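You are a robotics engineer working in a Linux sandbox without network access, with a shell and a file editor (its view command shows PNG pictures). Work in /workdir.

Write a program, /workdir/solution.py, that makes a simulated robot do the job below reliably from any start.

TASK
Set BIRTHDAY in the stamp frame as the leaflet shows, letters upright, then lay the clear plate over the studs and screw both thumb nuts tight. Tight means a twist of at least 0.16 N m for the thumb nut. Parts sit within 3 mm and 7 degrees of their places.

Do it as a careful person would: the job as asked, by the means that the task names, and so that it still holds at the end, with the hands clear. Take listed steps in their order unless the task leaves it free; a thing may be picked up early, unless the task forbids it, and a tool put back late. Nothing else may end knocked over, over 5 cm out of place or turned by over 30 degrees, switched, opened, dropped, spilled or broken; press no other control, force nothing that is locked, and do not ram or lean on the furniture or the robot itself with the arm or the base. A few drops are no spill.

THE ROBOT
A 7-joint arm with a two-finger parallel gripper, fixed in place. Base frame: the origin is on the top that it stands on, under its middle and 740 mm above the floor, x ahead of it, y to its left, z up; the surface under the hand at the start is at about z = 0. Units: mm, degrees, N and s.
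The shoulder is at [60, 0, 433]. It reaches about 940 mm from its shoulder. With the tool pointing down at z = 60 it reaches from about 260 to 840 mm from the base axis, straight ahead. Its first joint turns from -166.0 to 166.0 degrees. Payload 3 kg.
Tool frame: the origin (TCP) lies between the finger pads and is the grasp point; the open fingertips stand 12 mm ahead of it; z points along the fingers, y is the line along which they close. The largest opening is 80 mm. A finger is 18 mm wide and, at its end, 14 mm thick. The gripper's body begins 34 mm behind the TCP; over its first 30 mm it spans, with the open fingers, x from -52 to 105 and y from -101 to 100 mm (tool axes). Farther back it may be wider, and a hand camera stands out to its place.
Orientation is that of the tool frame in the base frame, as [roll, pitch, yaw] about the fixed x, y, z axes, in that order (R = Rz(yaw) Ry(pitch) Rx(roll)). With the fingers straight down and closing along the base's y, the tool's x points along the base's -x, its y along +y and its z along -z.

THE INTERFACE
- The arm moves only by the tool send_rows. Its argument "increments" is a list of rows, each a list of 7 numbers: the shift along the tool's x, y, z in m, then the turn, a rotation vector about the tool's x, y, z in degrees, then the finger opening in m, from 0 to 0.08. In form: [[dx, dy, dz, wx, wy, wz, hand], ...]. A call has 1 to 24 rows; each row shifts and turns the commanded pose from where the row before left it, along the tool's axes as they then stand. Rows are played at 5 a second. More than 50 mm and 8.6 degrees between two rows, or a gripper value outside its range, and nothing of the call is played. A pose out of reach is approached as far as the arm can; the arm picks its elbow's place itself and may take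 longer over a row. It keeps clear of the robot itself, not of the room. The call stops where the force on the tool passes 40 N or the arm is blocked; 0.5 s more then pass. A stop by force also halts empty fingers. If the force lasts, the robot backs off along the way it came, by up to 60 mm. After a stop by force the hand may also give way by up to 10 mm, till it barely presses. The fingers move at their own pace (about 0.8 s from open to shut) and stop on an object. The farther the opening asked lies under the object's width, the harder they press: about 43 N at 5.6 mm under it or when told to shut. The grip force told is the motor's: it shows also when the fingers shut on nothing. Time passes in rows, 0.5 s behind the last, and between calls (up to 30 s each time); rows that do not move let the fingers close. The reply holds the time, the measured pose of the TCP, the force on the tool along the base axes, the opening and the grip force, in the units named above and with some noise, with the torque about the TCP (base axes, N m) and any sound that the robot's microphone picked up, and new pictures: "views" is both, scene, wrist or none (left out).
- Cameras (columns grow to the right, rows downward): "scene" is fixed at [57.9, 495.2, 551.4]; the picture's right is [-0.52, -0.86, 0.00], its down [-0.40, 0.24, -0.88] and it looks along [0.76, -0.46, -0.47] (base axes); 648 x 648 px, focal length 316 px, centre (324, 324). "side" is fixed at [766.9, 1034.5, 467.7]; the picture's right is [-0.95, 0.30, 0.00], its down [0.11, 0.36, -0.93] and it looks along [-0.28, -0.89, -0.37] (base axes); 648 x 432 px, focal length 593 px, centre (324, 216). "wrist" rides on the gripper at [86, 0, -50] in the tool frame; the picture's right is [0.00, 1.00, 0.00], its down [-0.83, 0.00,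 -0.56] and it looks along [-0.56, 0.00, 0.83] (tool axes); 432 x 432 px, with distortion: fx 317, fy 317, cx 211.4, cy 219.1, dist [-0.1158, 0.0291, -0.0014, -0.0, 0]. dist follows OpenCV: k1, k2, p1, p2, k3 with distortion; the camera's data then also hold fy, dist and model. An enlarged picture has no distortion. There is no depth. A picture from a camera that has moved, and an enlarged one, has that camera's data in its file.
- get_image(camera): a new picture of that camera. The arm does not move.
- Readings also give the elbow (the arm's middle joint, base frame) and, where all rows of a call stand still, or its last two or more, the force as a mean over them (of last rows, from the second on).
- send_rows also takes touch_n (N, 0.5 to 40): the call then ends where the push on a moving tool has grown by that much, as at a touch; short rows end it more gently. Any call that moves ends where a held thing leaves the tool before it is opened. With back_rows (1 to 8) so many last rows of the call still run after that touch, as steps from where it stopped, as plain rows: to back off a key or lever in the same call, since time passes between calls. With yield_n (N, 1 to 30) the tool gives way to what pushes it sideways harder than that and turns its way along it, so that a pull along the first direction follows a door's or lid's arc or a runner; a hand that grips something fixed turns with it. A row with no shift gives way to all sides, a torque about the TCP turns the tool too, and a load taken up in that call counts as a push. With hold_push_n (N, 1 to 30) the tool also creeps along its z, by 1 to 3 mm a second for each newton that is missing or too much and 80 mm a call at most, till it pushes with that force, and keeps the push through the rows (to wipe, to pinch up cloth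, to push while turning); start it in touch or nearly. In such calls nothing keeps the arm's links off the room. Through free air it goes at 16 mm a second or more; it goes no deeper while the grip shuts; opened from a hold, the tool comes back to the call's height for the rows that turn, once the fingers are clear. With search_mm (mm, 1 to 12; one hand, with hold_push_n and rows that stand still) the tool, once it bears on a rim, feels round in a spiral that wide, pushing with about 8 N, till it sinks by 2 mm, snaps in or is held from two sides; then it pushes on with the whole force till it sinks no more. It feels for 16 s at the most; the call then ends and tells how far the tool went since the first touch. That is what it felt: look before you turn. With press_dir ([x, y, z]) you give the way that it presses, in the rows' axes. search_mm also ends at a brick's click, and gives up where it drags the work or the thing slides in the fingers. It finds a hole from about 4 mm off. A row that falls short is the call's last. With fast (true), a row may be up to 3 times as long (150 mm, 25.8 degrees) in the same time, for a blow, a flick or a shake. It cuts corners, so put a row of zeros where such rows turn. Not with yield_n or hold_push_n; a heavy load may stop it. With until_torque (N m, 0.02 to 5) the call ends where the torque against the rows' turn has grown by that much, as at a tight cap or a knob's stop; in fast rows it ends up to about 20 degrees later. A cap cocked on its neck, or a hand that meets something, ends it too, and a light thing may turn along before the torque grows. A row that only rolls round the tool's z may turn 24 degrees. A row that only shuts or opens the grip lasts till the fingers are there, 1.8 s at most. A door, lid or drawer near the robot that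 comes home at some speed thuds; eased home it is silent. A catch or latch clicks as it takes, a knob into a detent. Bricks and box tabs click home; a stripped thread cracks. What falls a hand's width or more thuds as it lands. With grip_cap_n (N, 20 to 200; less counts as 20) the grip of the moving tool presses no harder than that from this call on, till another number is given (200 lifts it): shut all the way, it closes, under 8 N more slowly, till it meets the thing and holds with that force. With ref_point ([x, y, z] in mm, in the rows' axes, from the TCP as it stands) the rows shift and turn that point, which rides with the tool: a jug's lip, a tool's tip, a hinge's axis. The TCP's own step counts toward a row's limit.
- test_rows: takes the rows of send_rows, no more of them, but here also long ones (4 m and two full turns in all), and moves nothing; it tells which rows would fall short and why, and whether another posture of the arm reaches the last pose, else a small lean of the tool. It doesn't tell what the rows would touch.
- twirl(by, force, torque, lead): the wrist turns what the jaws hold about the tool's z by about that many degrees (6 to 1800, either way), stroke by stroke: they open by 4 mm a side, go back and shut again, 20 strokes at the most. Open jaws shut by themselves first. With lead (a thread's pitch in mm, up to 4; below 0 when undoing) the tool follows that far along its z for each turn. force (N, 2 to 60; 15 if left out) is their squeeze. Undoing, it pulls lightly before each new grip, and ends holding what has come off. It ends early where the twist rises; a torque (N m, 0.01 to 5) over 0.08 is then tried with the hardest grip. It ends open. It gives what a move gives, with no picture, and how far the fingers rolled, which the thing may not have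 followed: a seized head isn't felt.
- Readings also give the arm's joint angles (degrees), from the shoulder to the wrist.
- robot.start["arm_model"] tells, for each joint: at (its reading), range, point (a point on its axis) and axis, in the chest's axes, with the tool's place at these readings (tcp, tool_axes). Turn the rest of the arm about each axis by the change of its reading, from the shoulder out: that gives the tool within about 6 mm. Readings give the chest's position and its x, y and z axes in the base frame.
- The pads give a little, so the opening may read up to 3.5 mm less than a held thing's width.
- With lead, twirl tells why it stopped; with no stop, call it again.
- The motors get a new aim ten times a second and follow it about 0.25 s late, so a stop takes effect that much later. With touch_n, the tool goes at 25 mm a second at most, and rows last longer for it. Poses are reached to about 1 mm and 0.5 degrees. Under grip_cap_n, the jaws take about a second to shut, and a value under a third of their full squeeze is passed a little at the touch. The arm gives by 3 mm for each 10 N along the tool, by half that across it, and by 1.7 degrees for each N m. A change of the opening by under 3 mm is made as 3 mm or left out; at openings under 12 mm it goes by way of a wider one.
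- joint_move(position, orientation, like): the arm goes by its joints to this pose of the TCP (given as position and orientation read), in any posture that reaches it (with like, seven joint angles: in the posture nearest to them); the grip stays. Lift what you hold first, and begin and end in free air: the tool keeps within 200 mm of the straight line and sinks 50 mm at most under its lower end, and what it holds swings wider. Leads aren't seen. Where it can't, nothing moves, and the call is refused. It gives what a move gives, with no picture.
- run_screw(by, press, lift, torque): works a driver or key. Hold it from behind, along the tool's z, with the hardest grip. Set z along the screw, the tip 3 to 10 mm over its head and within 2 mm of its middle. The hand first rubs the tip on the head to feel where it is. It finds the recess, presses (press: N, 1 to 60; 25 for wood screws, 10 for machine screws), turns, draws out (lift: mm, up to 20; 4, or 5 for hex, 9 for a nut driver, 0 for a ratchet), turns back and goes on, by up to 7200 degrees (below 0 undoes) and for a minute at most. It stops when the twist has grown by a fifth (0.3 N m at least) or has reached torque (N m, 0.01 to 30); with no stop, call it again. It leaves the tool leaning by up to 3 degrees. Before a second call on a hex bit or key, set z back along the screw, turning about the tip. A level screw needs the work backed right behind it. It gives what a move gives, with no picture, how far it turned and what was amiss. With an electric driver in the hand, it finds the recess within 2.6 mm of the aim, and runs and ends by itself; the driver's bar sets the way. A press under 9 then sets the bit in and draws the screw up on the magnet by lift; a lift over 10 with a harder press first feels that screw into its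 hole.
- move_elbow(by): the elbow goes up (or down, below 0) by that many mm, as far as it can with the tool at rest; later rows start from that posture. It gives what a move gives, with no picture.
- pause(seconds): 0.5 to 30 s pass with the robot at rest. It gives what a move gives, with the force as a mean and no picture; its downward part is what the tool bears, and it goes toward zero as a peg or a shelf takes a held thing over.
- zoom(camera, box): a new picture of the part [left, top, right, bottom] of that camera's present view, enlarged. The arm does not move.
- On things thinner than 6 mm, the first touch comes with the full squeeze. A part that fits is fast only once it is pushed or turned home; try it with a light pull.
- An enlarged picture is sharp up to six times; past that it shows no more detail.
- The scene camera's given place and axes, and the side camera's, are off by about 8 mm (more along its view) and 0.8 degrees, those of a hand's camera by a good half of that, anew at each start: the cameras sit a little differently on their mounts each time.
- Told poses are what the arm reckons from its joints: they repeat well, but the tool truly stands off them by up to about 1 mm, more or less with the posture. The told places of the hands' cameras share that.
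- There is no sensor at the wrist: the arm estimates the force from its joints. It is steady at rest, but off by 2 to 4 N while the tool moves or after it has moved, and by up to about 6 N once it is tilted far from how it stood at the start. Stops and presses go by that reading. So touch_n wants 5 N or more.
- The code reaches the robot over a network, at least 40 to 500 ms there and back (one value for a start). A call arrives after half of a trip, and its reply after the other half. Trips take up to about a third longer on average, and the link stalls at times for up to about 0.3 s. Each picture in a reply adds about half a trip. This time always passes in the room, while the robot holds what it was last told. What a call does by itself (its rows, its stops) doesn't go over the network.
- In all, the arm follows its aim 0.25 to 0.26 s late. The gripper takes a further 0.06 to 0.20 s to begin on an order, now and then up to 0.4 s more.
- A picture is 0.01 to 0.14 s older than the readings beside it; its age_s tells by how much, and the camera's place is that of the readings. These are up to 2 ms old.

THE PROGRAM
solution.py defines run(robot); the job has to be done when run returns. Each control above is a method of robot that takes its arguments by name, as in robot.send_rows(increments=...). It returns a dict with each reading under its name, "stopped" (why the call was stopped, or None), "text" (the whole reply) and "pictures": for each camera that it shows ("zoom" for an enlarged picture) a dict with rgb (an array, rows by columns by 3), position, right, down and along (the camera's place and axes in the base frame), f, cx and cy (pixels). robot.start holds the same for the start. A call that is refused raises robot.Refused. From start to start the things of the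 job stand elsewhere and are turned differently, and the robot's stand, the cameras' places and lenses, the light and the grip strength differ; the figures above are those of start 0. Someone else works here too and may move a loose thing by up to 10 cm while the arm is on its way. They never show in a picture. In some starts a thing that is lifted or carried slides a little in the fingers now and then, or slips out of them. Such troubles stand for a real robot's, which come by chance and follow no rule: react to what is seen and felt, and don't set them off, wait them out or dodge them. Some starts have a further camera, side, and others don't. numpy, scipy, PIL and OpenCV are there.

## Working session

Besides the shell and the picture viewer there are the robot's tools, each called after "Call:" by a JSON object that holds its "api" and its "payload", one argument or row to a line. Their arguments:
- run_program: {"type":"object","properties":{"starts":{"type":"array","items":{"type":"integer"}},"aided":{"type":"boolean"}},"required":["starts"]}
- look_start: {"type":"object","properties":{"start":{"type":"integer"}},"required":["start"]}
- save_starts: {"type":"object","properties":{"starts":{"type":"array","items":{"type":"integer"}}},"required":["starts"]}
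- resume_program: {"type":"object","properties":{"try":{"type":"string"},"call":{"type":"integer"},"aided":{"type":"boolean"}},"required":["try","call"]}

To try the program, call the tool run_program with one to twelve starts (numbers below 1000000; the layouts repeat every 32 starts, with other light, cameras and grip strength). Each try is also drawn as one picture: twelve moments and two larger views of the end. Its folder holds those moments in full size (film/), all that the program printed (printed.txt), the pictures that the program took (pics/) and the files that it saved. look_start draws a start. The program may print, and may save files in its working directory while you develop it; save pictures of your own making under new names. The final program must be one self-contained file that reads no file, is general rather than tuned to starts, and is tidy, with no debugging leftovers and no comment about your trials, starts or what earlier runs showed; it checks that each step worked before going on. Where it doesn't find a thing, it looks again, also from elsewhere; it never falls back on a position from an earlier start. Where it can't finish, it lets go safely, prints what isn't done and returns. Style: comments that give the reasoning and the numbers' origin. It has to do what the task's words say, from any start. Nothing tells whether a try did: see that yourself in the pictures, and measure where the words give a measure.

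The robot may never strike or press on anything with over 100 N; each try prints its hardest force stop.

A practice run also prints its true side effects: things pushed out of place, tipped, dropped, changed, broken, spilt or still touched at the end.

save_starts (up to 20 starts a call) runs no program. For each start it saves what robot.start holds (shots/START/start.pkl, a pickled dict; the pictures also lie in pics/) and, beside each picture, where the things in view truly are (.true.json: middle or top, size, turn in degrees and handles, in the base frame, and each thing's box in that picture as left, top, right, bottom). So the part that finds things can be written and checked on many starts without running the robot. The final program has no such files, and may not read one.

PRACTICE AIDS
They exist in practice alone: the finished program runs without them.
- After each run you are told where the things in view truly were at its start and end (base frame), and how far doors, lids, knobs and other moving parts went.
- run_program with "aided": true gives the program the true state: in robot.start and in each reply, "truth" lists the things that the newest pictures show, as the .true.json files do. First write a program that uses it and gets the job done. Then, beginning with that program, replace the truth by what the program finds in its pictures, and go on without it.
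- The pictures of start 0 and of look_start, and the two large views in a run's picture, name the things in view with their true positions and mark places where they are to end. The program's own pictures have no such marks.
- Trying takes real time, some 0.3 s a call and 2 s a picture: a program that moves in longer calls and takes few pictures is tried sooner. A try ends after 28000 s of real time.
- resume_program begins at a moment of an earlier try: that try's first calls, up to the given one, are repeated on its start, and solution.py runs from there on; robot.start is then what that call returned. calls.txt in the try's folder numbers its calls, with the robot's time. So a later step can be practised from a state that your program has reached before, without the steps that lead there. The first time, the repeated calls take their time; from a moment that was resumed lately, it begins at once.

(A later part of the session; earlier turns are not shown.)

```bash
cd /workdir && wc -l src/*.py && cat src/f_kinds.py
```

```text
   273 src/a_base.py
   358 src/b_arm.py
   172 src/c_frame.py
   298 src/d_parts.py
    55 src/dev.py
   194 src/e_room.py
   315 src/f_kinds.py
    99 src/g_start.py
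   329 src/h_bench.py
   188 src/i_plan.py
   220 src/j_handle.py
   291 src/k_steps.py
    56 src/l_turn.py
    82 src/m_run.py
     3 src/x_all.py
    52 src/x_drop.py
     9 src/x_p1.py
    12 src/x_p2.py
    10 src/x_s2.py
     5 src/x_s3.py
    29 src/x_stress.py
    34 src/x_survey.py
    16 src/x_t.py
    12 src/x_t2.py
  3112 total


# ---------------------------------------------------------------- the parts and their grasps
# `tool` is in the part's axes. A rough grasp isn't square to the part, which may turn in it.
Grasp = collections.namedtuple('Grasp', 'cost tool width rough', defaults=[False])


def grasp(cost, width, centre, yaw, pitch, depth, aside=0.0):
    """The grasp that has the point `centre` between the pads, `depth` mm ahead of the TCP."""
    axes = hand(yaw, pitch)
    return Grasp(cost, pose(np.array(centre) - axes @ (aside, 0, depth), axes), width)


def on_floor(view, T, height, slack):
    """A picture tells a thing's direction better than its distance. So a thing that is seen at
    about this height is slid along its ray onto it; otherwise the answer is None."""
    if T is None or abs(T[2, 3] - height) > slack:
        return None
    return pose(view.on_level(view.project(T[:3, 3]), height), T[:3, :3])


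def best_slide(view, axes, marks):
    """Tries all slides of up to 8 mm and pivots of up to 24 degrees in the plane y = 0 of `axes`,
    and returns the one, as for moved(), that puts the marks' edges on steps in their pictures.
    The camera itself may be up to 1.5 mm off sideways."""
    asides = np.arange(-1.5, 1.6, 0.5)
    slides = np.array(list(itertools.product(np.arange(-8, 8.1, 0.25), np.arange(-6, 6.1, 1.5), range(-24, 25, 2))))
    x, z, c, s = slides[:, :1], slides[:, 1:2], np.cos(np.radians(slides[:, 2:])), np.sin(np.radians(slides[:, 2:]))
    scale = view.scale(axes[:3, 3])
    # Of two like fits, the one nearer to no slide wins.
    score = -0.02 * np.sqrt(norm(slides / (2, 3, 6), axis=1)) - 0.02 * abs(asides[:, None])
    sideways = view.project(apply(axes, (0, 1, 0))) - view.project(axes[:3, 3])
    for image, edges, signed in marks:
        points, tangents, outward = placed_edges(axes, edges)
        at = view.project(points)
        shown = view.shows(at)
        normal = unit(view.project(points + 0.1 * tangents) - at)[:, ::-1] * (1, -1)
        normal *= np.sign(((view.project(points + 0.1 * outward) - at) * normal).sum(1))[:, None]
        p = edges[shown, 0]
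        slid = np.stack(np.broadcast_arrays(c * p[:, 0] + s * p[:, 2] + x, p[:, 1], c * p[:, 2] - s * p[:, 0] + z), -1)
        projected = view.project(apply(axes, slid))
        log = cv2.GaussianBlur(np.log(image + 12), (0, 0), 0.2 * scale).reshape(*image.shape[:2], -1)
        gradients = np.gradient(log, axis=(1, 0))
        for row, y in zip(score, asides):
            pixels = np.clip(np.round(projected + y * sideways), 0, view.size - 1).astype(int)
            slope = sum(gradients[k][pixels[..., 1], pixels[..., 0]] * normal[shown, k, None] for k in (0, 1))
            # A step of 15 % in a colour counts nearly in full, and a stronger one no more.
            row += np.tanh((slope[..., 0] if signed else norm(slope, axis=2)) * scale / 0.25).mean(1)
    y, best = np.unravel_index(score.argmax(), score.shape)
    x, z, pivot = slides[best]
    return np.array([x, asides[y], z, 0, pivot, 0])


class Part:
    """A loose thing. T is its pose as last seen, or None, and `last` where its middle was last known.
    In the hand, `grip` is its grasp, `held` its pose in the tool's axes, and `origin` where it was taken."""
    turns = (0,)                # the turns about its axis that leave it the same
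    # The ways to set it down, as an axis to tip it about and angles. It rests at the first angle,
    # and settles there when it is let go at another: one grasp can't turn it by over 85 degrees.
    stands, lies = [('y', 0)], []
    perches = ()                # the heights that it may come to rest at when it falls on the frame
    squeeze = 25.0
    hover = 55.0                # from this high over its grasp the camera has all of it in view
    steady = 4.0                # a pivot in the fingers under this many degrees is not told from none
    vague = 1.2                 # so many mm of a slide along the camera's ray are taken for the picture's error

    def __init__(self, name, paint=None):
        self.name, self.paint = name, paint
        self.T = self.held = self.last = self.grip = self.origin = None
        self.upset = False      # whether it lay or leaned when it was last seen
        self.riders = {}        # the parts that are mounted on it, and their poses in its axes
        self.failed = []        # the tool poses at which a grasp of it failed

    @property
    def points(self):
        return np.vstack(self.bodies)

    @property
    def middle(self):
        return self.points.mean(0)

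    def boxes(self, T):
        return [box(T, body.min(0), body.max(0)) for body in self.bodies] \
            + [b for part, own in self.riders.items() for b in part.boxes(T @ own)]

    def outline(self, T):
        return np.vstack([edge_points(*b) for b in self.boxes(T)])

    def floor(self, T):
        return apply(T, self.points)[:, 2].min()

    def standing(self, axes, at):
        """The pose with these axes in which it rests on the table round that point."""
        return pose((*(at - axes @ self.middle)[:2], -(self.points @ axes[2]).min()), axes)

    def rough_grasps(self):
        """Grasps of its head from all sides as it lies, with the fingers closing level."""
        centre, grasps = apply(self.T, self.bodies[0].mean(0)), []
        for yaw, pitch, (depth, extra) in itertools.product(range(0, 360, 15), range(-50, 51, 10), ((8, 0), (11, 0.7), (14, 2.0))):
            tool = inv(self.T) @ grasp(0, 0, centre, yaw, pitch, depth).tool
            across = apply(inv(tool), self.points)[:, 1]
            width = np.ptp(across)
            grasps.append(Grasp(extra + width / 30, tool @ pose((0, across.min() + width / 2, 0)), width, True))
        return grasps

    def spot(self, view, point):
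        """The patch of its paint that is nearest to the point, or None."""
        for faint in (False, True):
            spots = [(norm(view.project(p) - view.project(point)) / view.scale(point), mask)
                     for p, mask in paint_spots(view, self.paint, point[2], faint)]
            away, mask = min(spots, key=lambda s: s[0], default=(99, None))
            if away < 28:
                return mask
        return None

    def paint_share(self, view, mask, T):
        """How much of the mask lies on its painted body."""
        return (mask & view.outline(apply(T, self.painted))).sum() / mask.sum()

    def as_known(self, view):
        """Its pose if it still is about where it was seen, else None."""
        if not self.upset:
            return self.upright(view, self.last, self.floor(self.T))
        # One picture can't better the three that were used for a part that lies or leans.
        mask = self.spot(view, apply(self.T, self.painted.mean(0)))
        return self.T if mask is not None and self.paint_share(view, mask, self.T) > 0.7 else None

    def settled(self, T, axes=None):
        """The pose, turned about its head to these axes, or else into the nearest way of resting on a
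        level top. It is kept from reaching into the table."""
        if axes is None:
            ups = [(rot(axis, angle) @ rot('z', turn))[2] for axis, angle, *_ in self.lies + [('y', 0), ('y', 180)]
                   for turn in self.turns]
            up = T[:3, :3] @ max(ups, key=lambda up: up @ T[2, :3])
            axes = rotvec(unit(np.cross(up, UP)) * np.degrees(np.arccos(min(up[2], 1)))) @ T[:3, :3]
        head = self.bodies[0].mean(0)
        T = pose(apply(T, head), axes) @ pose(-head)
        return shifted(T, max(-self.floor(T), 0) * UP)

    def fallen(self, sights, floors):
        """Its pose from views and their masks, when it isn't upright, and a score of up to 1.
        The paint's outline gives some likely poses; the edges tell them apart."""
        orientations = np.array([rot('z', yaw) @ rot('y', tilt) @ rot('z', roll) for yaw in range(0, 360, 15)
                                 for tilt in range(20, 181, 20) for roll in self.rolls])
        images = [view.colours() for view, _ in sights]

        def best(guesses):
            fits = []
            for T in guesses:
                for reaches in ((2.5, 1.5), (1.2, 0.8)):
                    T, met = fit_views([(view, image, self.all_edges(view, T)) for (view, _), image in zip(sights, images)],
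                                       T, ALL, reaches)
                share = np.mean([self.paint_share(*sight, T) for sight in sights])
                fits.append((T, met * share * (self.floor(T) > -3)))
            dbg('   fits', self.name, [(float(round(s, 2)), round(np.degrees(np.arccos(T[2, 2])))) for T, s in fits])
            return max(fits, key=lambda fit: fit[1])

        guesses = list(itertools.islice(outline_fits(sights, self.painted, orientations), 8))
        # Shade and glare spoil the outline, but most parts end up flat on something. On its head a
        # part shows least of its paint.
        on_head = [self.settled(guesses[0], rot('z', roll) @ rot('x', 180)) for roll in self.rolls]
        first = best(guesses + [self.settled(T) for T in guesses] + on_head)
        # Where only one face shows as paint, that fit has the axis right but may be rolled about it.
        return max(first, best(self.lying_along(first[0], floors)), key=lambda fit: fit[1])

    def lying_along(self, T, floors):
        """The poses in which it lies on these floors with its head and its axis about as at T."""
        head, heading = self.bodies[0].mean(0), np.degrees(np.arctan2(T[1, 2], T[0, 2]))
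        for (axis, angle, *_), floor, turn in itertools.product(self.lies[::2], floors, (0, 180)):
            tipped = rot(axis, angle)
            axes = rot('z', heading + turn - np.degrees(np.arctan2(tipped[1, 2], tipped[0, 2]))) @ tipped
            rest = pose(apply(T, head), axes) @ pose(-head)
            yield shifted(rest, (floor - self.floor(rest)) * UP)

    def fit_held(self, view, tool, held):
        """Its pose in the fingers, and the share of its edges met. The pads leave it free to
        slide and to pivot between them."""
        T = tool @ held
        middle = apply(T, self.bodies[0].mean(0))
        ray = unit(middle - view.eye)
        across = unit(np.cross(tool[:3, 1], ray))
        # In these axes z is the ray, along which the picture tells least.
        axes = pose(middle, np.column_stack([across, np.cross(ray, across), ray]))
        own = inv(axes) @ T
        slide = best_slide(view, axes, [(image, np.stack(placed_edges(own, edges), 1), signed)
                                        for image, edges, signed in self.marks(view, T)])
        axes = moved(axes, slide)
        edges = np.stack(placed_edges(own, self.edges(view, axes @ own)), 1)
        axes, _ = fit_edges(view, view.colours(), axes, edges, [0, 1], (0.8,), faint=0.004)
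        axes, met = fit_edges(view, view.colours(), axes, edges, [0, 1, 2, 4], (0.5, 0.4), faint=0.004)
        return inv(tool) @ axes @ own, met

    def marks(self, view, T):
        """What it is known by: pictures, each with edges and whether their sign counts."""
        return [(view.colours(), self.edges(view, T), False)]


class Peg(Part):
    bodies = (HEAD, STEM, RUBBER)
    painted, rolls, all_edges = HEAD, range(0, 180, 30), staticmethod(peg_edges)
    # It lies on its head's edge and its stem's end.
    lies = [('y', 84, 98), ('y', -84, -98), ('x', 81, 95), ('x', -81, -95)]
    perches = (8, 15, 22)       # in a socket, seated or stuck
    reach = 36.0                # how much is enlarged round it
    # The fingers are 18 mm wide and the sockets 17 apart, so a grasp off the head's middle clears
    # the neighbour. Only a peg that has fallen over is taken by its stem.
    grasps = [grasp(cost + extra, width, (0, 0, -6), yaw, pitch, depth, aside)
              for yaw, width, cost in ((0, 22, 0), (180, 22, 0), (90, 16, 0.3), (270, 16, 0.3))
              for pitch in (*range(-110, 111, 10), -35, 35)
              for depth, aside, extra in ((8, 0, 0), (8, 2.5, 0.1), (8, -2.5, 0.1), (11, 0, 0.7),
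                                          (11, 3, 0.9), (11, -3, 0.9), (14, 0, 2.0))] \
        + [grasp(1.0 + extra, width, (0, 0, -24), yaw, pitch, depth)
           for yaw, width in ((0, 16), (180, 16), (90, 12), (270, 12))
           for pitch in range(80, 281, 10) for depth, extra in ((8, 0), (11, 0.7), (14, 2.0))]

    def __init__(self, letter):
        super().__init__('peg ' + letter, letter)

    def upright(self, view, point, floor):
        near = view.on_level(view.project(point), floor + PEG_HEIGHT)
        return on_floor(view, read_letter(view, self.paint, near, 16), floor + PEG_HEIGHT, 5)

    def edges(self, view, T):
        return np.vstack([peg_edges(view, T, creases=False)] + [edges for _, edges, _ in self.marks(view, T)[1:]])

    def marks(self, view, T):
        ink = [(paint_image(view, self.paint), ink_edges(self.paint)[::2], True)]
        # Of a peg that lay, it isn't known which way round the letter stands.
        readable = not self.upset and bool(apply(inv(T), view.eye)[2] > 20)
        return [(view.colours(), peg_edges(view, T), False)] + ink * readable


class Nut(Part):
    bodies = (corners((-11, -11, -10), (11, 11, 0)), corners((-6, -6, -14), (6, 6, -10)))
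    turns = range(0, 360, 15)
    painted, rolls, all_edges = NUT, [0], staticmethod(nut_edges)
    stands, lies = [('y', 0, -15, 15)], [('y', 90, 80, 105)]
    perches = (47, 53)          # on the plate, or on a stud's tip
    reach = 30.0
    grasps = [grasp(extra, 23, (0, 0, -5), 0, pitch, depth) for pitch in range(-180, 180, 5)
              for depth, extra in ((6, 0), (9, 0.5), (12, 1.5), (14, 2.5))]

    @property
    def points(self):
        return NUT

    def boxes(self, T):
        return [box(T @ flat(0, 0, 0, yaw), (-11.3, -5, -12), (11.3, 5, 0)) for yaw in range(0, 180, 45)]

    def upright(self, view, point, floor):
        near = view.on_level(view.project(point), floor + 14)
        return on_floor(view, upright_nut(view, near, 14), floor + 14, 4.5)

    def fallen(self, sights, floors):
        T, score = super().fallen(sights, floors)
        # Its x is turned to point up the slope, so that one of its grasps closes level.
        return T @ flat(0, 0, 0, np.degrees(np.arctan2(T[2, 1], T[2, 0]))), score

    def edges(self, view, T):
        return nut_edges(view, T)


class Plate(Part):
    bodies = (PLATE,)
    turns = (0, 180)
    perches = (41, 48, 55)      # over both studs, over one, or on their tips
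    reach = 120.0
    squeeze = 30.0
    hover = 145.0
    steady, vague = 1.5, 0.0
    # Gripped 35 mm off its middle, one of its ends lies in the camera's view.
    grasps = [grasp(abs(x + 35) / 40 + extra, 30, (x, 0, -3), 0, pitch, depth) for x in range(-85, 86, 10)
              for pitch in range(-25, 41, 5) for depth, extra in ((6, 0), (8, 0.3), (10, 0.8))]

    def fit_held(self, view, tool, held):
        """Its weight makes it sink or pivot between the pads. It neither rolls nor slides lengthwise
        there, and its long edges, which may be all that shows, wouldn't tell of either."""
        pads = inv(held)[:3, 3] * (1, 0, 0)
        guesses = [tool @ held @ pose(pads, rot('y', pivot)) @ pose(-pads) for pivot in (0, -6, 6)]
        T, met = fit_plate([view], guesses, [1, 2, 4, 5], (3.0, 1.5, 0.8))
        return inv(tool) @ T, met

    def as_known(self, view):
        T, met = fit_plate([view], lengthwise(self.T, 48, 8), LEVEL, (4.0, 2.0, 1.0))
        dbg('   plate as known', T[:3, 3] - self.T[:3, 3], 'met %.2f' % met)
        return T if met > 0.45 else None


class Frame(Part):
    bodies = (corners((-105, -22, -16.5), (105, 22, 0)),
              *(corners((x - r, -r, 0), (x + r, r, top)) for x in (-STUD_X, STUD_X)
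                for r, top in ((7.5, COLLAR_TOP), (3, STUD_TOP))))
    middle = np.zeros(3)
    squeeze = 40.0
    hover = 110.0

    @property
    def clamped(self):
        return any(isinstance(part, Plate) for part in self.riders)

    @property
    def points(self):
        """It stands on its pegs' tips once the plate keeps them from being pushed up."""
        return np.vstack([*self.bodies] + [RUBBER + PEG_TOP * UP] * self.clamped)

    @property
    def grasps(self):
        """By its sides near the middle, where it hangs level. Only 6.5 mm of them stand out of the
        holder. Grasps are left out in which the hand would meet what is on the frame."""
        room = Room()
        room.put(self.name, self.boxes(np.eye(4)))
        grasps = [grasp(abs(x) / 25 + extra, 44, (x, 0, 9 * np.sin(np.radians(pitch)) - depth), yaw, pitch, 12)
                  for x in range(-30, 31, 10) for yaw in (0, 180) for pitch in range(0, 21, 5)
                  for depth, extra in ((11, 0), (5.3, 0.3))]
        return [grip for grip in grasps if room.clearance(grip.tool, 56, ('table', 'stand')) > 3]
```

```bash
cd /workdir && cat src/h_bench.py && cat src/x_t2.py
```

```text
# ---------------------------------------------------------------- keeping track of the parts
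WORD = 'BIRTHDAY'
# Six wide views cover the work area round the frame; these are their middles in its axes.
OVERLOOK = ((80, -140), (-140, -140), (-360, -140), (-360, 100), (-140, 100), (80, 100))


class Bench:
    """What is known of the table and the things on it."""

    def __init__(self, arm, frame):
        self.arm, self.room = arm, Room()
        self.home = frame       # the frame's pose at the start, the numbers at -y
        self.frame = Frame('frame')
        self.started = {}       # the studs that hold their nuts, and where they were felt
        self.pegs = [Peg(letter) for letter in WORD]
        self.nuts = [Nut('first nut', 'nut'), Nut('second nut', 'nut')]
        self.plate = Plate('plate')
        self.parts = self.pegs + self.nuts + [self.plate]
        self.leads = []         # (paint, point) of patches that may be parts
        self.load = None        # the part in the fingers

    @property
    def filled(self):
        """The sockets that hold their pegs."""
        return [k for k, peg in enumerate(self.pegs) if peg in self.frame.riders]

    def put(self, part, T):
        """Notes where a part is; None where that isn't known."""
        part.T = T
        if T is not None:
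            part.last, part.upset = apply(T, part.middle), T[2, 2] < 0.999
        self.room.put(part.name, [] if T is None or part in self.frame.riders else part.boxes(T))
        for rider, own in part.riders.items():
            self.put(rider, None if T is None else T @ own)

    def mount(self, part, T):
        """Notes that the part sits on the frame at T, or with None that it no longer does."""
        if T is None:
            del self.frame.riders[part]
        else:
            self.frame.riders[part] = inv(self.frame.T) @ T
        self.put(part, T)
        self.put(self.frame, self.frame.T)

    def travel(self, T, opening=None):
        """Takes the hand to the pose by a clear way, and in a posture that leaves it room to turn."""
        arm = self.arm
        load = self.load and self.load.outline(self.load.held)
        gap = arm.gap if self.load else max(arm.gap, opening or 0)
        height = 190 if min(self.room.away(P[:3, 3], 'leaflets') for P in (arm.T, T)) > 300 else HIGH
        if not arm.go(T, lambda: self.room.route(arm.aim, T, gap, load) + [T], height, opening):
            raise Trouble('the arm was stopped: ' + arm.stop)

    def overlook(self, roll=0.0, shift=0.0):
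        """Wide pictures of the whole work area, from above the leaflet's height."""
        arm, views = self.arm, []
        arm.climb(330)
        for x, y in OVERLOOK:
            point = apply(self.home, (x + shift, y - abs(shift), -FRAME_TOP))
            T = reachable(looking_at(point, hand(azimuth(point) - roll, 15), 400, 28), 25)
            # The wall stands some 380 mm behind the frame.
            T = reachable(shifted(T, -self.home[:3, 1] * max(apply(inv(self.home), T[:3, 3])[1] - 200, 0)))
            if arm.swing(T):
                views.append(arm.picture())
        if len(views) < 3:
            raise Trouble('the arm was stopped on its look round')
        return views

    def survey(self):
        views = self.overlook()
        # The table in front of the frame is mostly bare, so its colour tells the camera's cast.
        patches = [view.flatten(self.home @ pose((-80, -140, -FRAME_TOP)), (200, 70), 4) for view in views]
        table = np.vstack([image[shown] for image, shown in patches]) + 1.0
        table = table[table.max(1) < 250]
        self.arm.gain[:] = TABLE_COLOUR / np.median(table / table[:, 1:2], 0)
        self.furnish(Plan(views, self.home))
        self.note_leads(views)
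        # Parts that stand upright are known by their marks, so these are settled first.
        for fallen, part in itertools.product((False, True), self.parts):
            self.follow_leads(part, 0, fallen)
        self.bound_table()

    def bound_table(self):
        """The floor looks like the table. So that is trusted to reach, along and across the wall,
        only as far as things stand on it. The last 100 mm before the leaflet are left to the hand."""
        into = inv(self.leaflet)
        known = apply(into, np.vstack([(0, 0, 0), self.home[:3, 3]] + [part.last for part in self.parts if part.T is not None]))
        bare = apply(into, self.bare)[:, :2]
        self.bare = self.bare[((bare > known.min(0)[:2]) & (bare < (known[:, 0].max(), -100))).all(1)]

    def furnish(self, plan):
        """Fills the room with what stands round the frame."""
        room, floor = self.room, at_height(self.home, 0)
        room.put('holder', [block(floor, 236, 68, 13), block(floor, 223, 57, HOLDER_RIM),
                            block(floor, 279, 24, 8), block(floor, 267, 10, 11)])
        self.put(self.frame, self.home)
        rack, board, leaflet = plan.wooden(RACK_SIZE), plan.wooden(BOARD_SIZE), plan.leaflet()
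        if rack is not None:
            # The two spare pegs stand in it.
            room.put('rack', [block(rack, *RACK_SIZE)])
            room.put('spares', [block(rack @ pose((*at, 0)), 22, 28, 39) for at in ((0, 33), (-40, -33))])
        if board is not None:
            room.put('board', [block(board, *BOARD_SIZE)] + [block(board @ pose((x, 0, 0)), 16, 60, RAIL_TOP) for x in (-115, 5)])
            self.plate.last = apply(board, (-55, 0, RAIL_TOP + 3))
        if leaflet is None:
            raise Trouble('the leaflet is not to be seen, so the hand cannot keep clear of it')
        self.leaflet = leaflet
        # Another kit's leaflet leans beside it, and the wall is right behind their tops.
        lean = leaflet @ pose(turn=rot('x', -np.degrees(np.arctan2(LEAFLET_DEPTH, LEAFLET_HEIGHT))))
        length = np.hypot(LEAFLET_DEPTH, LEAFLET_HEIGHT)
        room.put('leaflets', [box(lean, (-LEAFLET_WIDTH / 2 - 10, -3, 0), (LEAFLET_WIDTH / 2 + 10, 200, length)),
                              box(lean, (LEAFLET_WIDTH / 2 + 40, -20, 0), (900, 200, length))])
        room.put('wall', [box(leaflet, (-2000, LEAFLET_DEPTH, 0), (2000, 900, 2000))], edges=False)
        # Whatever isn't bare table beyond the frame's right end belongs to the other kit.
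        bare, seen = plan.bare()
        rows, columns = np.nonzero(cv2.morphologyEx((seen & ~bare).astype(np.uint8), cv2.MORPH_OPEN, np.ones((17, 17))))
        points = plan.points(columns, rows)
        local = apply(inv(floor), points)
        other = (local[:, 0] > 185) & (local[:, 1] > -120) & (room.distance(points, set(room.things) - {'stand'}) > 70)
        if other.any():
            room.put('other kit', [box(floor, (*local[other, :2].min(0) - 5, 0), (700, 300, 62))])
        rows, columns = np.nonzero(cv2.erode(cv2.medianBlur(bare.astype(np.uint8), 21), np.ones((31, 31)), borderValue=0)[::8, ::8])
        self.bare = plan.points(8 * columns, 8 * rows)

    def foreign(self, point):
        """Whether a patch of paint there belongs to a leaflet, the other kit or a spare peg."""
        return self.room.away(point, 'leaflets', 'wall', 'stand', 'other kit') < 0 or self.room.away(point, 'spares') < 2

    def note_leads(self, views, faint=False):
        """Gathers the patches of paint in wide pictures; those that more of them show come first."""
        groups = []
        for view, paint in itertools.product(views, PAINT):
            for point, _ in paint_spots(view, paint, faint=faint):
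                if self.foreign(point) or radius(point) > 950:
                    continue
                same = [points for kind, points in groups if kind == paint and norm(points[0] - point) < 25]
                same[0].append(point) if same else groups.append((paint, [point]))
        self.leads = [(paint, np.median(points, 0)) for paint, points in sorted(groups, key=lambda g: -len(g[1]))]
        dbg('leads', [(k, len(p), apply(inv(self.home), p[0])[:2].astype(int).tolist()) for k, p in groups])

    def taken(self, point, slack, paint=None):
        """Whether a known peg or nut is at that point; with `paint`, one that may show in it."""
        return any(part.T is not None and norm((part.last - point)[:2]) < slack
                   for part in self.pegs + self.nuts if paint in (None, part.paint, ALIKE.get(part.paint)))

    def viewpoint(self, point, distance, attempt):
        """A clear pose over the point; each attempt looks from another side."""
        rolls = np.roll((0, -90, 90, -170), -attempt)
        for roll in rolls:
            T = vantage(point, roll, distance, 27, 135)
            if self.room.clearance(T, self.arm.gap) > 20:
                return T
        return vantage(point, 0, 400, 27)

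    def confirm(self, part):
        """The pose of a known part as it is seen from here, or None where it has gone."""
        if part is self.frame:
            return self.read_frame(part.T)
        view = self.arm.zoom(part.last, part.reach)
        return view and part.as_known(view)

    def recognise(self, part, point, view=None):
        """The pose of a peg or nut that stands upright near the point, or None."""
        view = view or self.arm.zoom(point, part.reach)
        if view is None:
            return None
        floors = self.room.floors(point, 16) + [*part.perches] * bool(self.room.away(point * (1, 1, 0), 'holder') < 10)
        return next((T for floor in floors for T in [part.upright(view, point, floor)] if T is not None), None)

    def examine(self, part, point, attempt):
        """The pose of the part, however it lies, from pictures of that point from three sides; or None."""
        views = []
        for side in range(6):
            if len(views) == 3 or side - len(views) == 4:
                break
            self.travel(self.viewpoint(point, 170, attempt + side))
            view = self.arm.zoom(point, part.reach + 6)
            T = view and self.recognise(part, point, view)
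            if T is not None:
                return T
            mask = view and part.spot(view, point)
            if mask is not None and all(norm(view.eye - other.eye) > 50 for other in views):
                views.append(view)
                point = view.on_level(np.argwhere(mask).mean(0)[::-1], point[2])
        # Where two paints are alike, the better fit decides what lies there.
        rival = next((other for other in self.pegs + self.nuts if other.paint == ALIKE.get(part.paint)), None)
        fits = []
        for kind in filter(None, (part, rival)):
            sights = [(view, mask) for view in views for mask in [kind.spot(view, point)] if mask is not None]
            fits.append(kind.fallen(sights, self.room.floors(point, 16)) if len(sights) > 1 else (None, 0))
        keep('fallen%d' % self.arm.robot.n, (part.name, [plain(view) for view in views], point, fits))
        T, score = fits[0]
        if score < 0.55 or score < fits[-1][1]:
            return None
        if T[2, 2] < 0.99:
            return T
        # It stands on something else. Only its marks tell which way round.
        poses = (part.upright(view, T[:3, 3], part.floor(T)) for view in views)
        return next((T for T in poses if T is not None), None)

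    def read_frame(self, guess):
        """The frame's pose from the letters in it, which are sought round the guess; or None."""
        seats = {k: socket(guess, k)[:3, 3] for k in self.filled}
        view = self.arm.zoom(list(seats.values()), 24)
        letters = {k: view and read_letter(view, WORD[k], seat, 10, True) for k, seat in seats.items()}
        letters = {k: T[:3, 3] for k, T in letters.items() if T is not None and abs(yaw_of(inv(guess) @ T)) < 20}
        if len(letters) < 3:
            return None
        # The letters' height is seen to a millimetre; on the table and in the holder it is known.
        seen = np.median([p[2] for p in letters.values()])
        top = next((z for z in (PEG_HEIGHT, FRAME_TOP + PEG_TOP) if abs(seen - z) < 3), seen)
        along, middle = np.polyfit(SOCKET_X[list(letters)], view.on_level(view.project(list(letters.values())), top), 1)
        dbg('   word', list(letters), 'seen %.1f' % seen, 'scale %.3f' % norm(along), middle)
        if abs(norm(along) - 1) > 0.06:
            return None
        # On the table, pegs that no plate holds down are pushed up.
        top = FRAME_SIZE[2] if top == PEG_HEIGHT and not self.frame.clamped else top - PEG_TOP
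        return flat(*middle[:2], top, np.degrees(np.arctan2(along[1], along[0])))

    def scan(self, point, attempt, distance=240):
        """Looks down on the point and notes the missing parts that stand round it. Returns each
        missing part's patches of paint."""
        self.travel(self.viewpoint(point, distance, attempt))
        view, patches = self.arm.picture(), {}
        for part in self.pegs + self.nuts:
            if part.T is not None or part is self.load:
                continue
            spots = [p for p, _ in paint_spots(view, part.paint, faint=attempt > 1)]
            # Glare can bleach a part's top, so the point itself is tried, too.
            spots += [p for paint, p in self.leads if paint == part.paint and norm(p - point) < 5
                      and all(norm(p - q) > 20 for q in spots)]
            patches[part] = [spot for spot in sorted(spots, key=lambda p: norm(p - point)) if norm(spot - point) < 0.6 * distance
                             and not self.foreign(spot) and view.shows(view.project(spot), 25)]
            for spot in patches[part]:
                if part.T is None and not self.taken(spot, 16, part.paint):
                    self.note(part, self.recognise(part, spot))
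        return patches

    def note(self, part, T):
        """Notes a peg or nut that was found, unless it is a known one or a spare: brown shows as orange."""
        if T is not None and not self.taken(apply(T, part.middle), 10) \
                and self.room.away(apply(T, part.bodies[0].mean(0)), 'spares') > -1:
            self.put(part, T)
            dbg('found', part.name, apply(T, part.middle), round(yaw_of(T)), round(np.degrees(np.arccos(T[2, 2]))))

    def follow_leads(self, part, attempt, fallen=True):
        """Looks where the part was last and where its paint showed."""
        if part.T is not None:
            return
        if part is self.plate:
            return self.look_for_plate(attempt)
        if part is self.frame:
            return self.look_for_frame(attempt)
        examined = []
        for point in [part.last] * (part.last is not None) + [p for paint, p in self.leads if paint == part.paint]:
            if part.T is not None or point is not part.last and self.taken(point, 20, part.paint):
                continue
            for spot in self.scan(point, attempt, 300 if point is part.last else 240)[part]:
                if fallen and part.T is None and not self.taken(spot, 16, part.paint) \
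                        and all(norm(spot - p) > 20 for p in examined):
                    examined.append(spot)
                    self.note(part, self.examine(part, spot, attempt))

    def plate_sightings(self, attempt):
        """Rough poses of the plate: round where it was last, and in later attempts anywhere."""
        points = [] if self.plate.last is None else [self.plate.last]
        if attempt:
            points += [apply(self.home, (x, y, -20)) for x, y in OVERLOOK]
        for point in points:
            self.travel(self.viewpoint(point, 300, attempt))
            rough = match_plate(self.arm.picture(), np.array([*point[:2], 20]), 130, 0.4)
            if rough is not None:
                yield rough
            # Over the letters' colours its green is patchy, so the studs are tried in any case.
            if point is points[0] and self.filled and self.frame.T is not None:
                yield self.frame.T @ pose(PLATE_TOP * UP)

    def look_for_plate(self, attempt):
        plate = self.plate
        for rough in self.plate_sightings(attempt):
            # It may lean on something, which only shows from several sides.
            views = []
            for side in range(3):
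                self.travel(self.viewpoint(rough[:3, 3], 290, attempt + side))
                views += filter(None, [self.arm.zoom(apply(rough, plate.points), 30)])
            floors = (RAIL_TOP, *self.room.floors(rough[:3, 3], 0), *plate.perches)
            T = locate_plate(views, rough, [floor + 6 for floor in floors])
            keep('plate%d' % self.arm.robot.n, ([plain(view) for view in views], rough, T))
            if T is not None:
                dbg('found plate', T[:3, 3], yaw_of(T), tilt_of(T))
                return self.put(plate, T)

    def look_for_frame(self, attempt):
        """Any one letter in it tells where to read the others."""
        frame, pegs = self.frame, [self.pegs[k] for k in self.filled]
        leads = [point for paint, point in self.leads if attempt and paint in [peg.paint for peg in pegs]]
        for point in [frame.last] + leads:
            self.scan(point, attempt, 280)
            guesses = [peg.T @ inv(frame.riders[peg]) for peg in pegs if peg.T is not None]
            self.put(frame, next((T for T in map(self.read_frame, guesses) if T is not None), None))
            if frame.T is not None:
                return

    def find(self, part):
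        for attempt in range(4):
            if attempt and part.T is None and part is not self.plate:
                self.note_leads(self.overlook((0, 0, -70, 60)[attempt], (0, 0, 70, -70)[attempt]), attempt > 1)
            self.follow_leads(part, attempt)
        if part.T is None:
            raise Lost('the %s is not to be seen' % part.name)

    def free_spots(self, part):
        """Up to four places on the bare table, well within reach, with room for the part and the
        hand; the best one first."""
        if not len(self.bare):
            return []
        room = np.minimum(self.room.distance(self.bare + 10 * UP, ('table', part.name)), 110)
        # A long part needs room at its ends, too, in one way of laying it at least.
        ends = [[side * 0.4 * np.ptp(part.points[:, 0]) * rot('z', yaw)[:, 0] for side in (-1, 0, 1)] for yaw in range(0, 180, 30)]
        away, nearest = KDTree(self.bare).query(self.bare + np.array(ends)[:, :, None])
        room = np.where(away < 12, room[nearest], 0).min(1).max(0)
        cost = -3 * room + np.array([2 * max(abs(radius(p) - 520) - 60, 0) + 0.2 * norm(p - part.last) for p in self.bare])
        spots = []
        for k in cost.argsort():
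            if room[k] > 35 and all(norm(self.bare[k] - spot) > 70 for spot in spots):
                spots.append(self.bare[k])
        return spots[:4]

_feel=feel_in; _n=[0]
def feel_in(bench,*a):
    _n[0]+=1
    if _n[0]==2: bench.plate.origin=pose((3000,0,0))
    if _n[0]<3: raise Trouble('forced')
    return _feel(bench,*a)
def _go(robot):
    b=auto_restore(robot)
    try: insist(b,lay_plate); print('plate laid')
    finally: withdraw(b.arm,b)
def run(robot): _dev(robot,_go)
```

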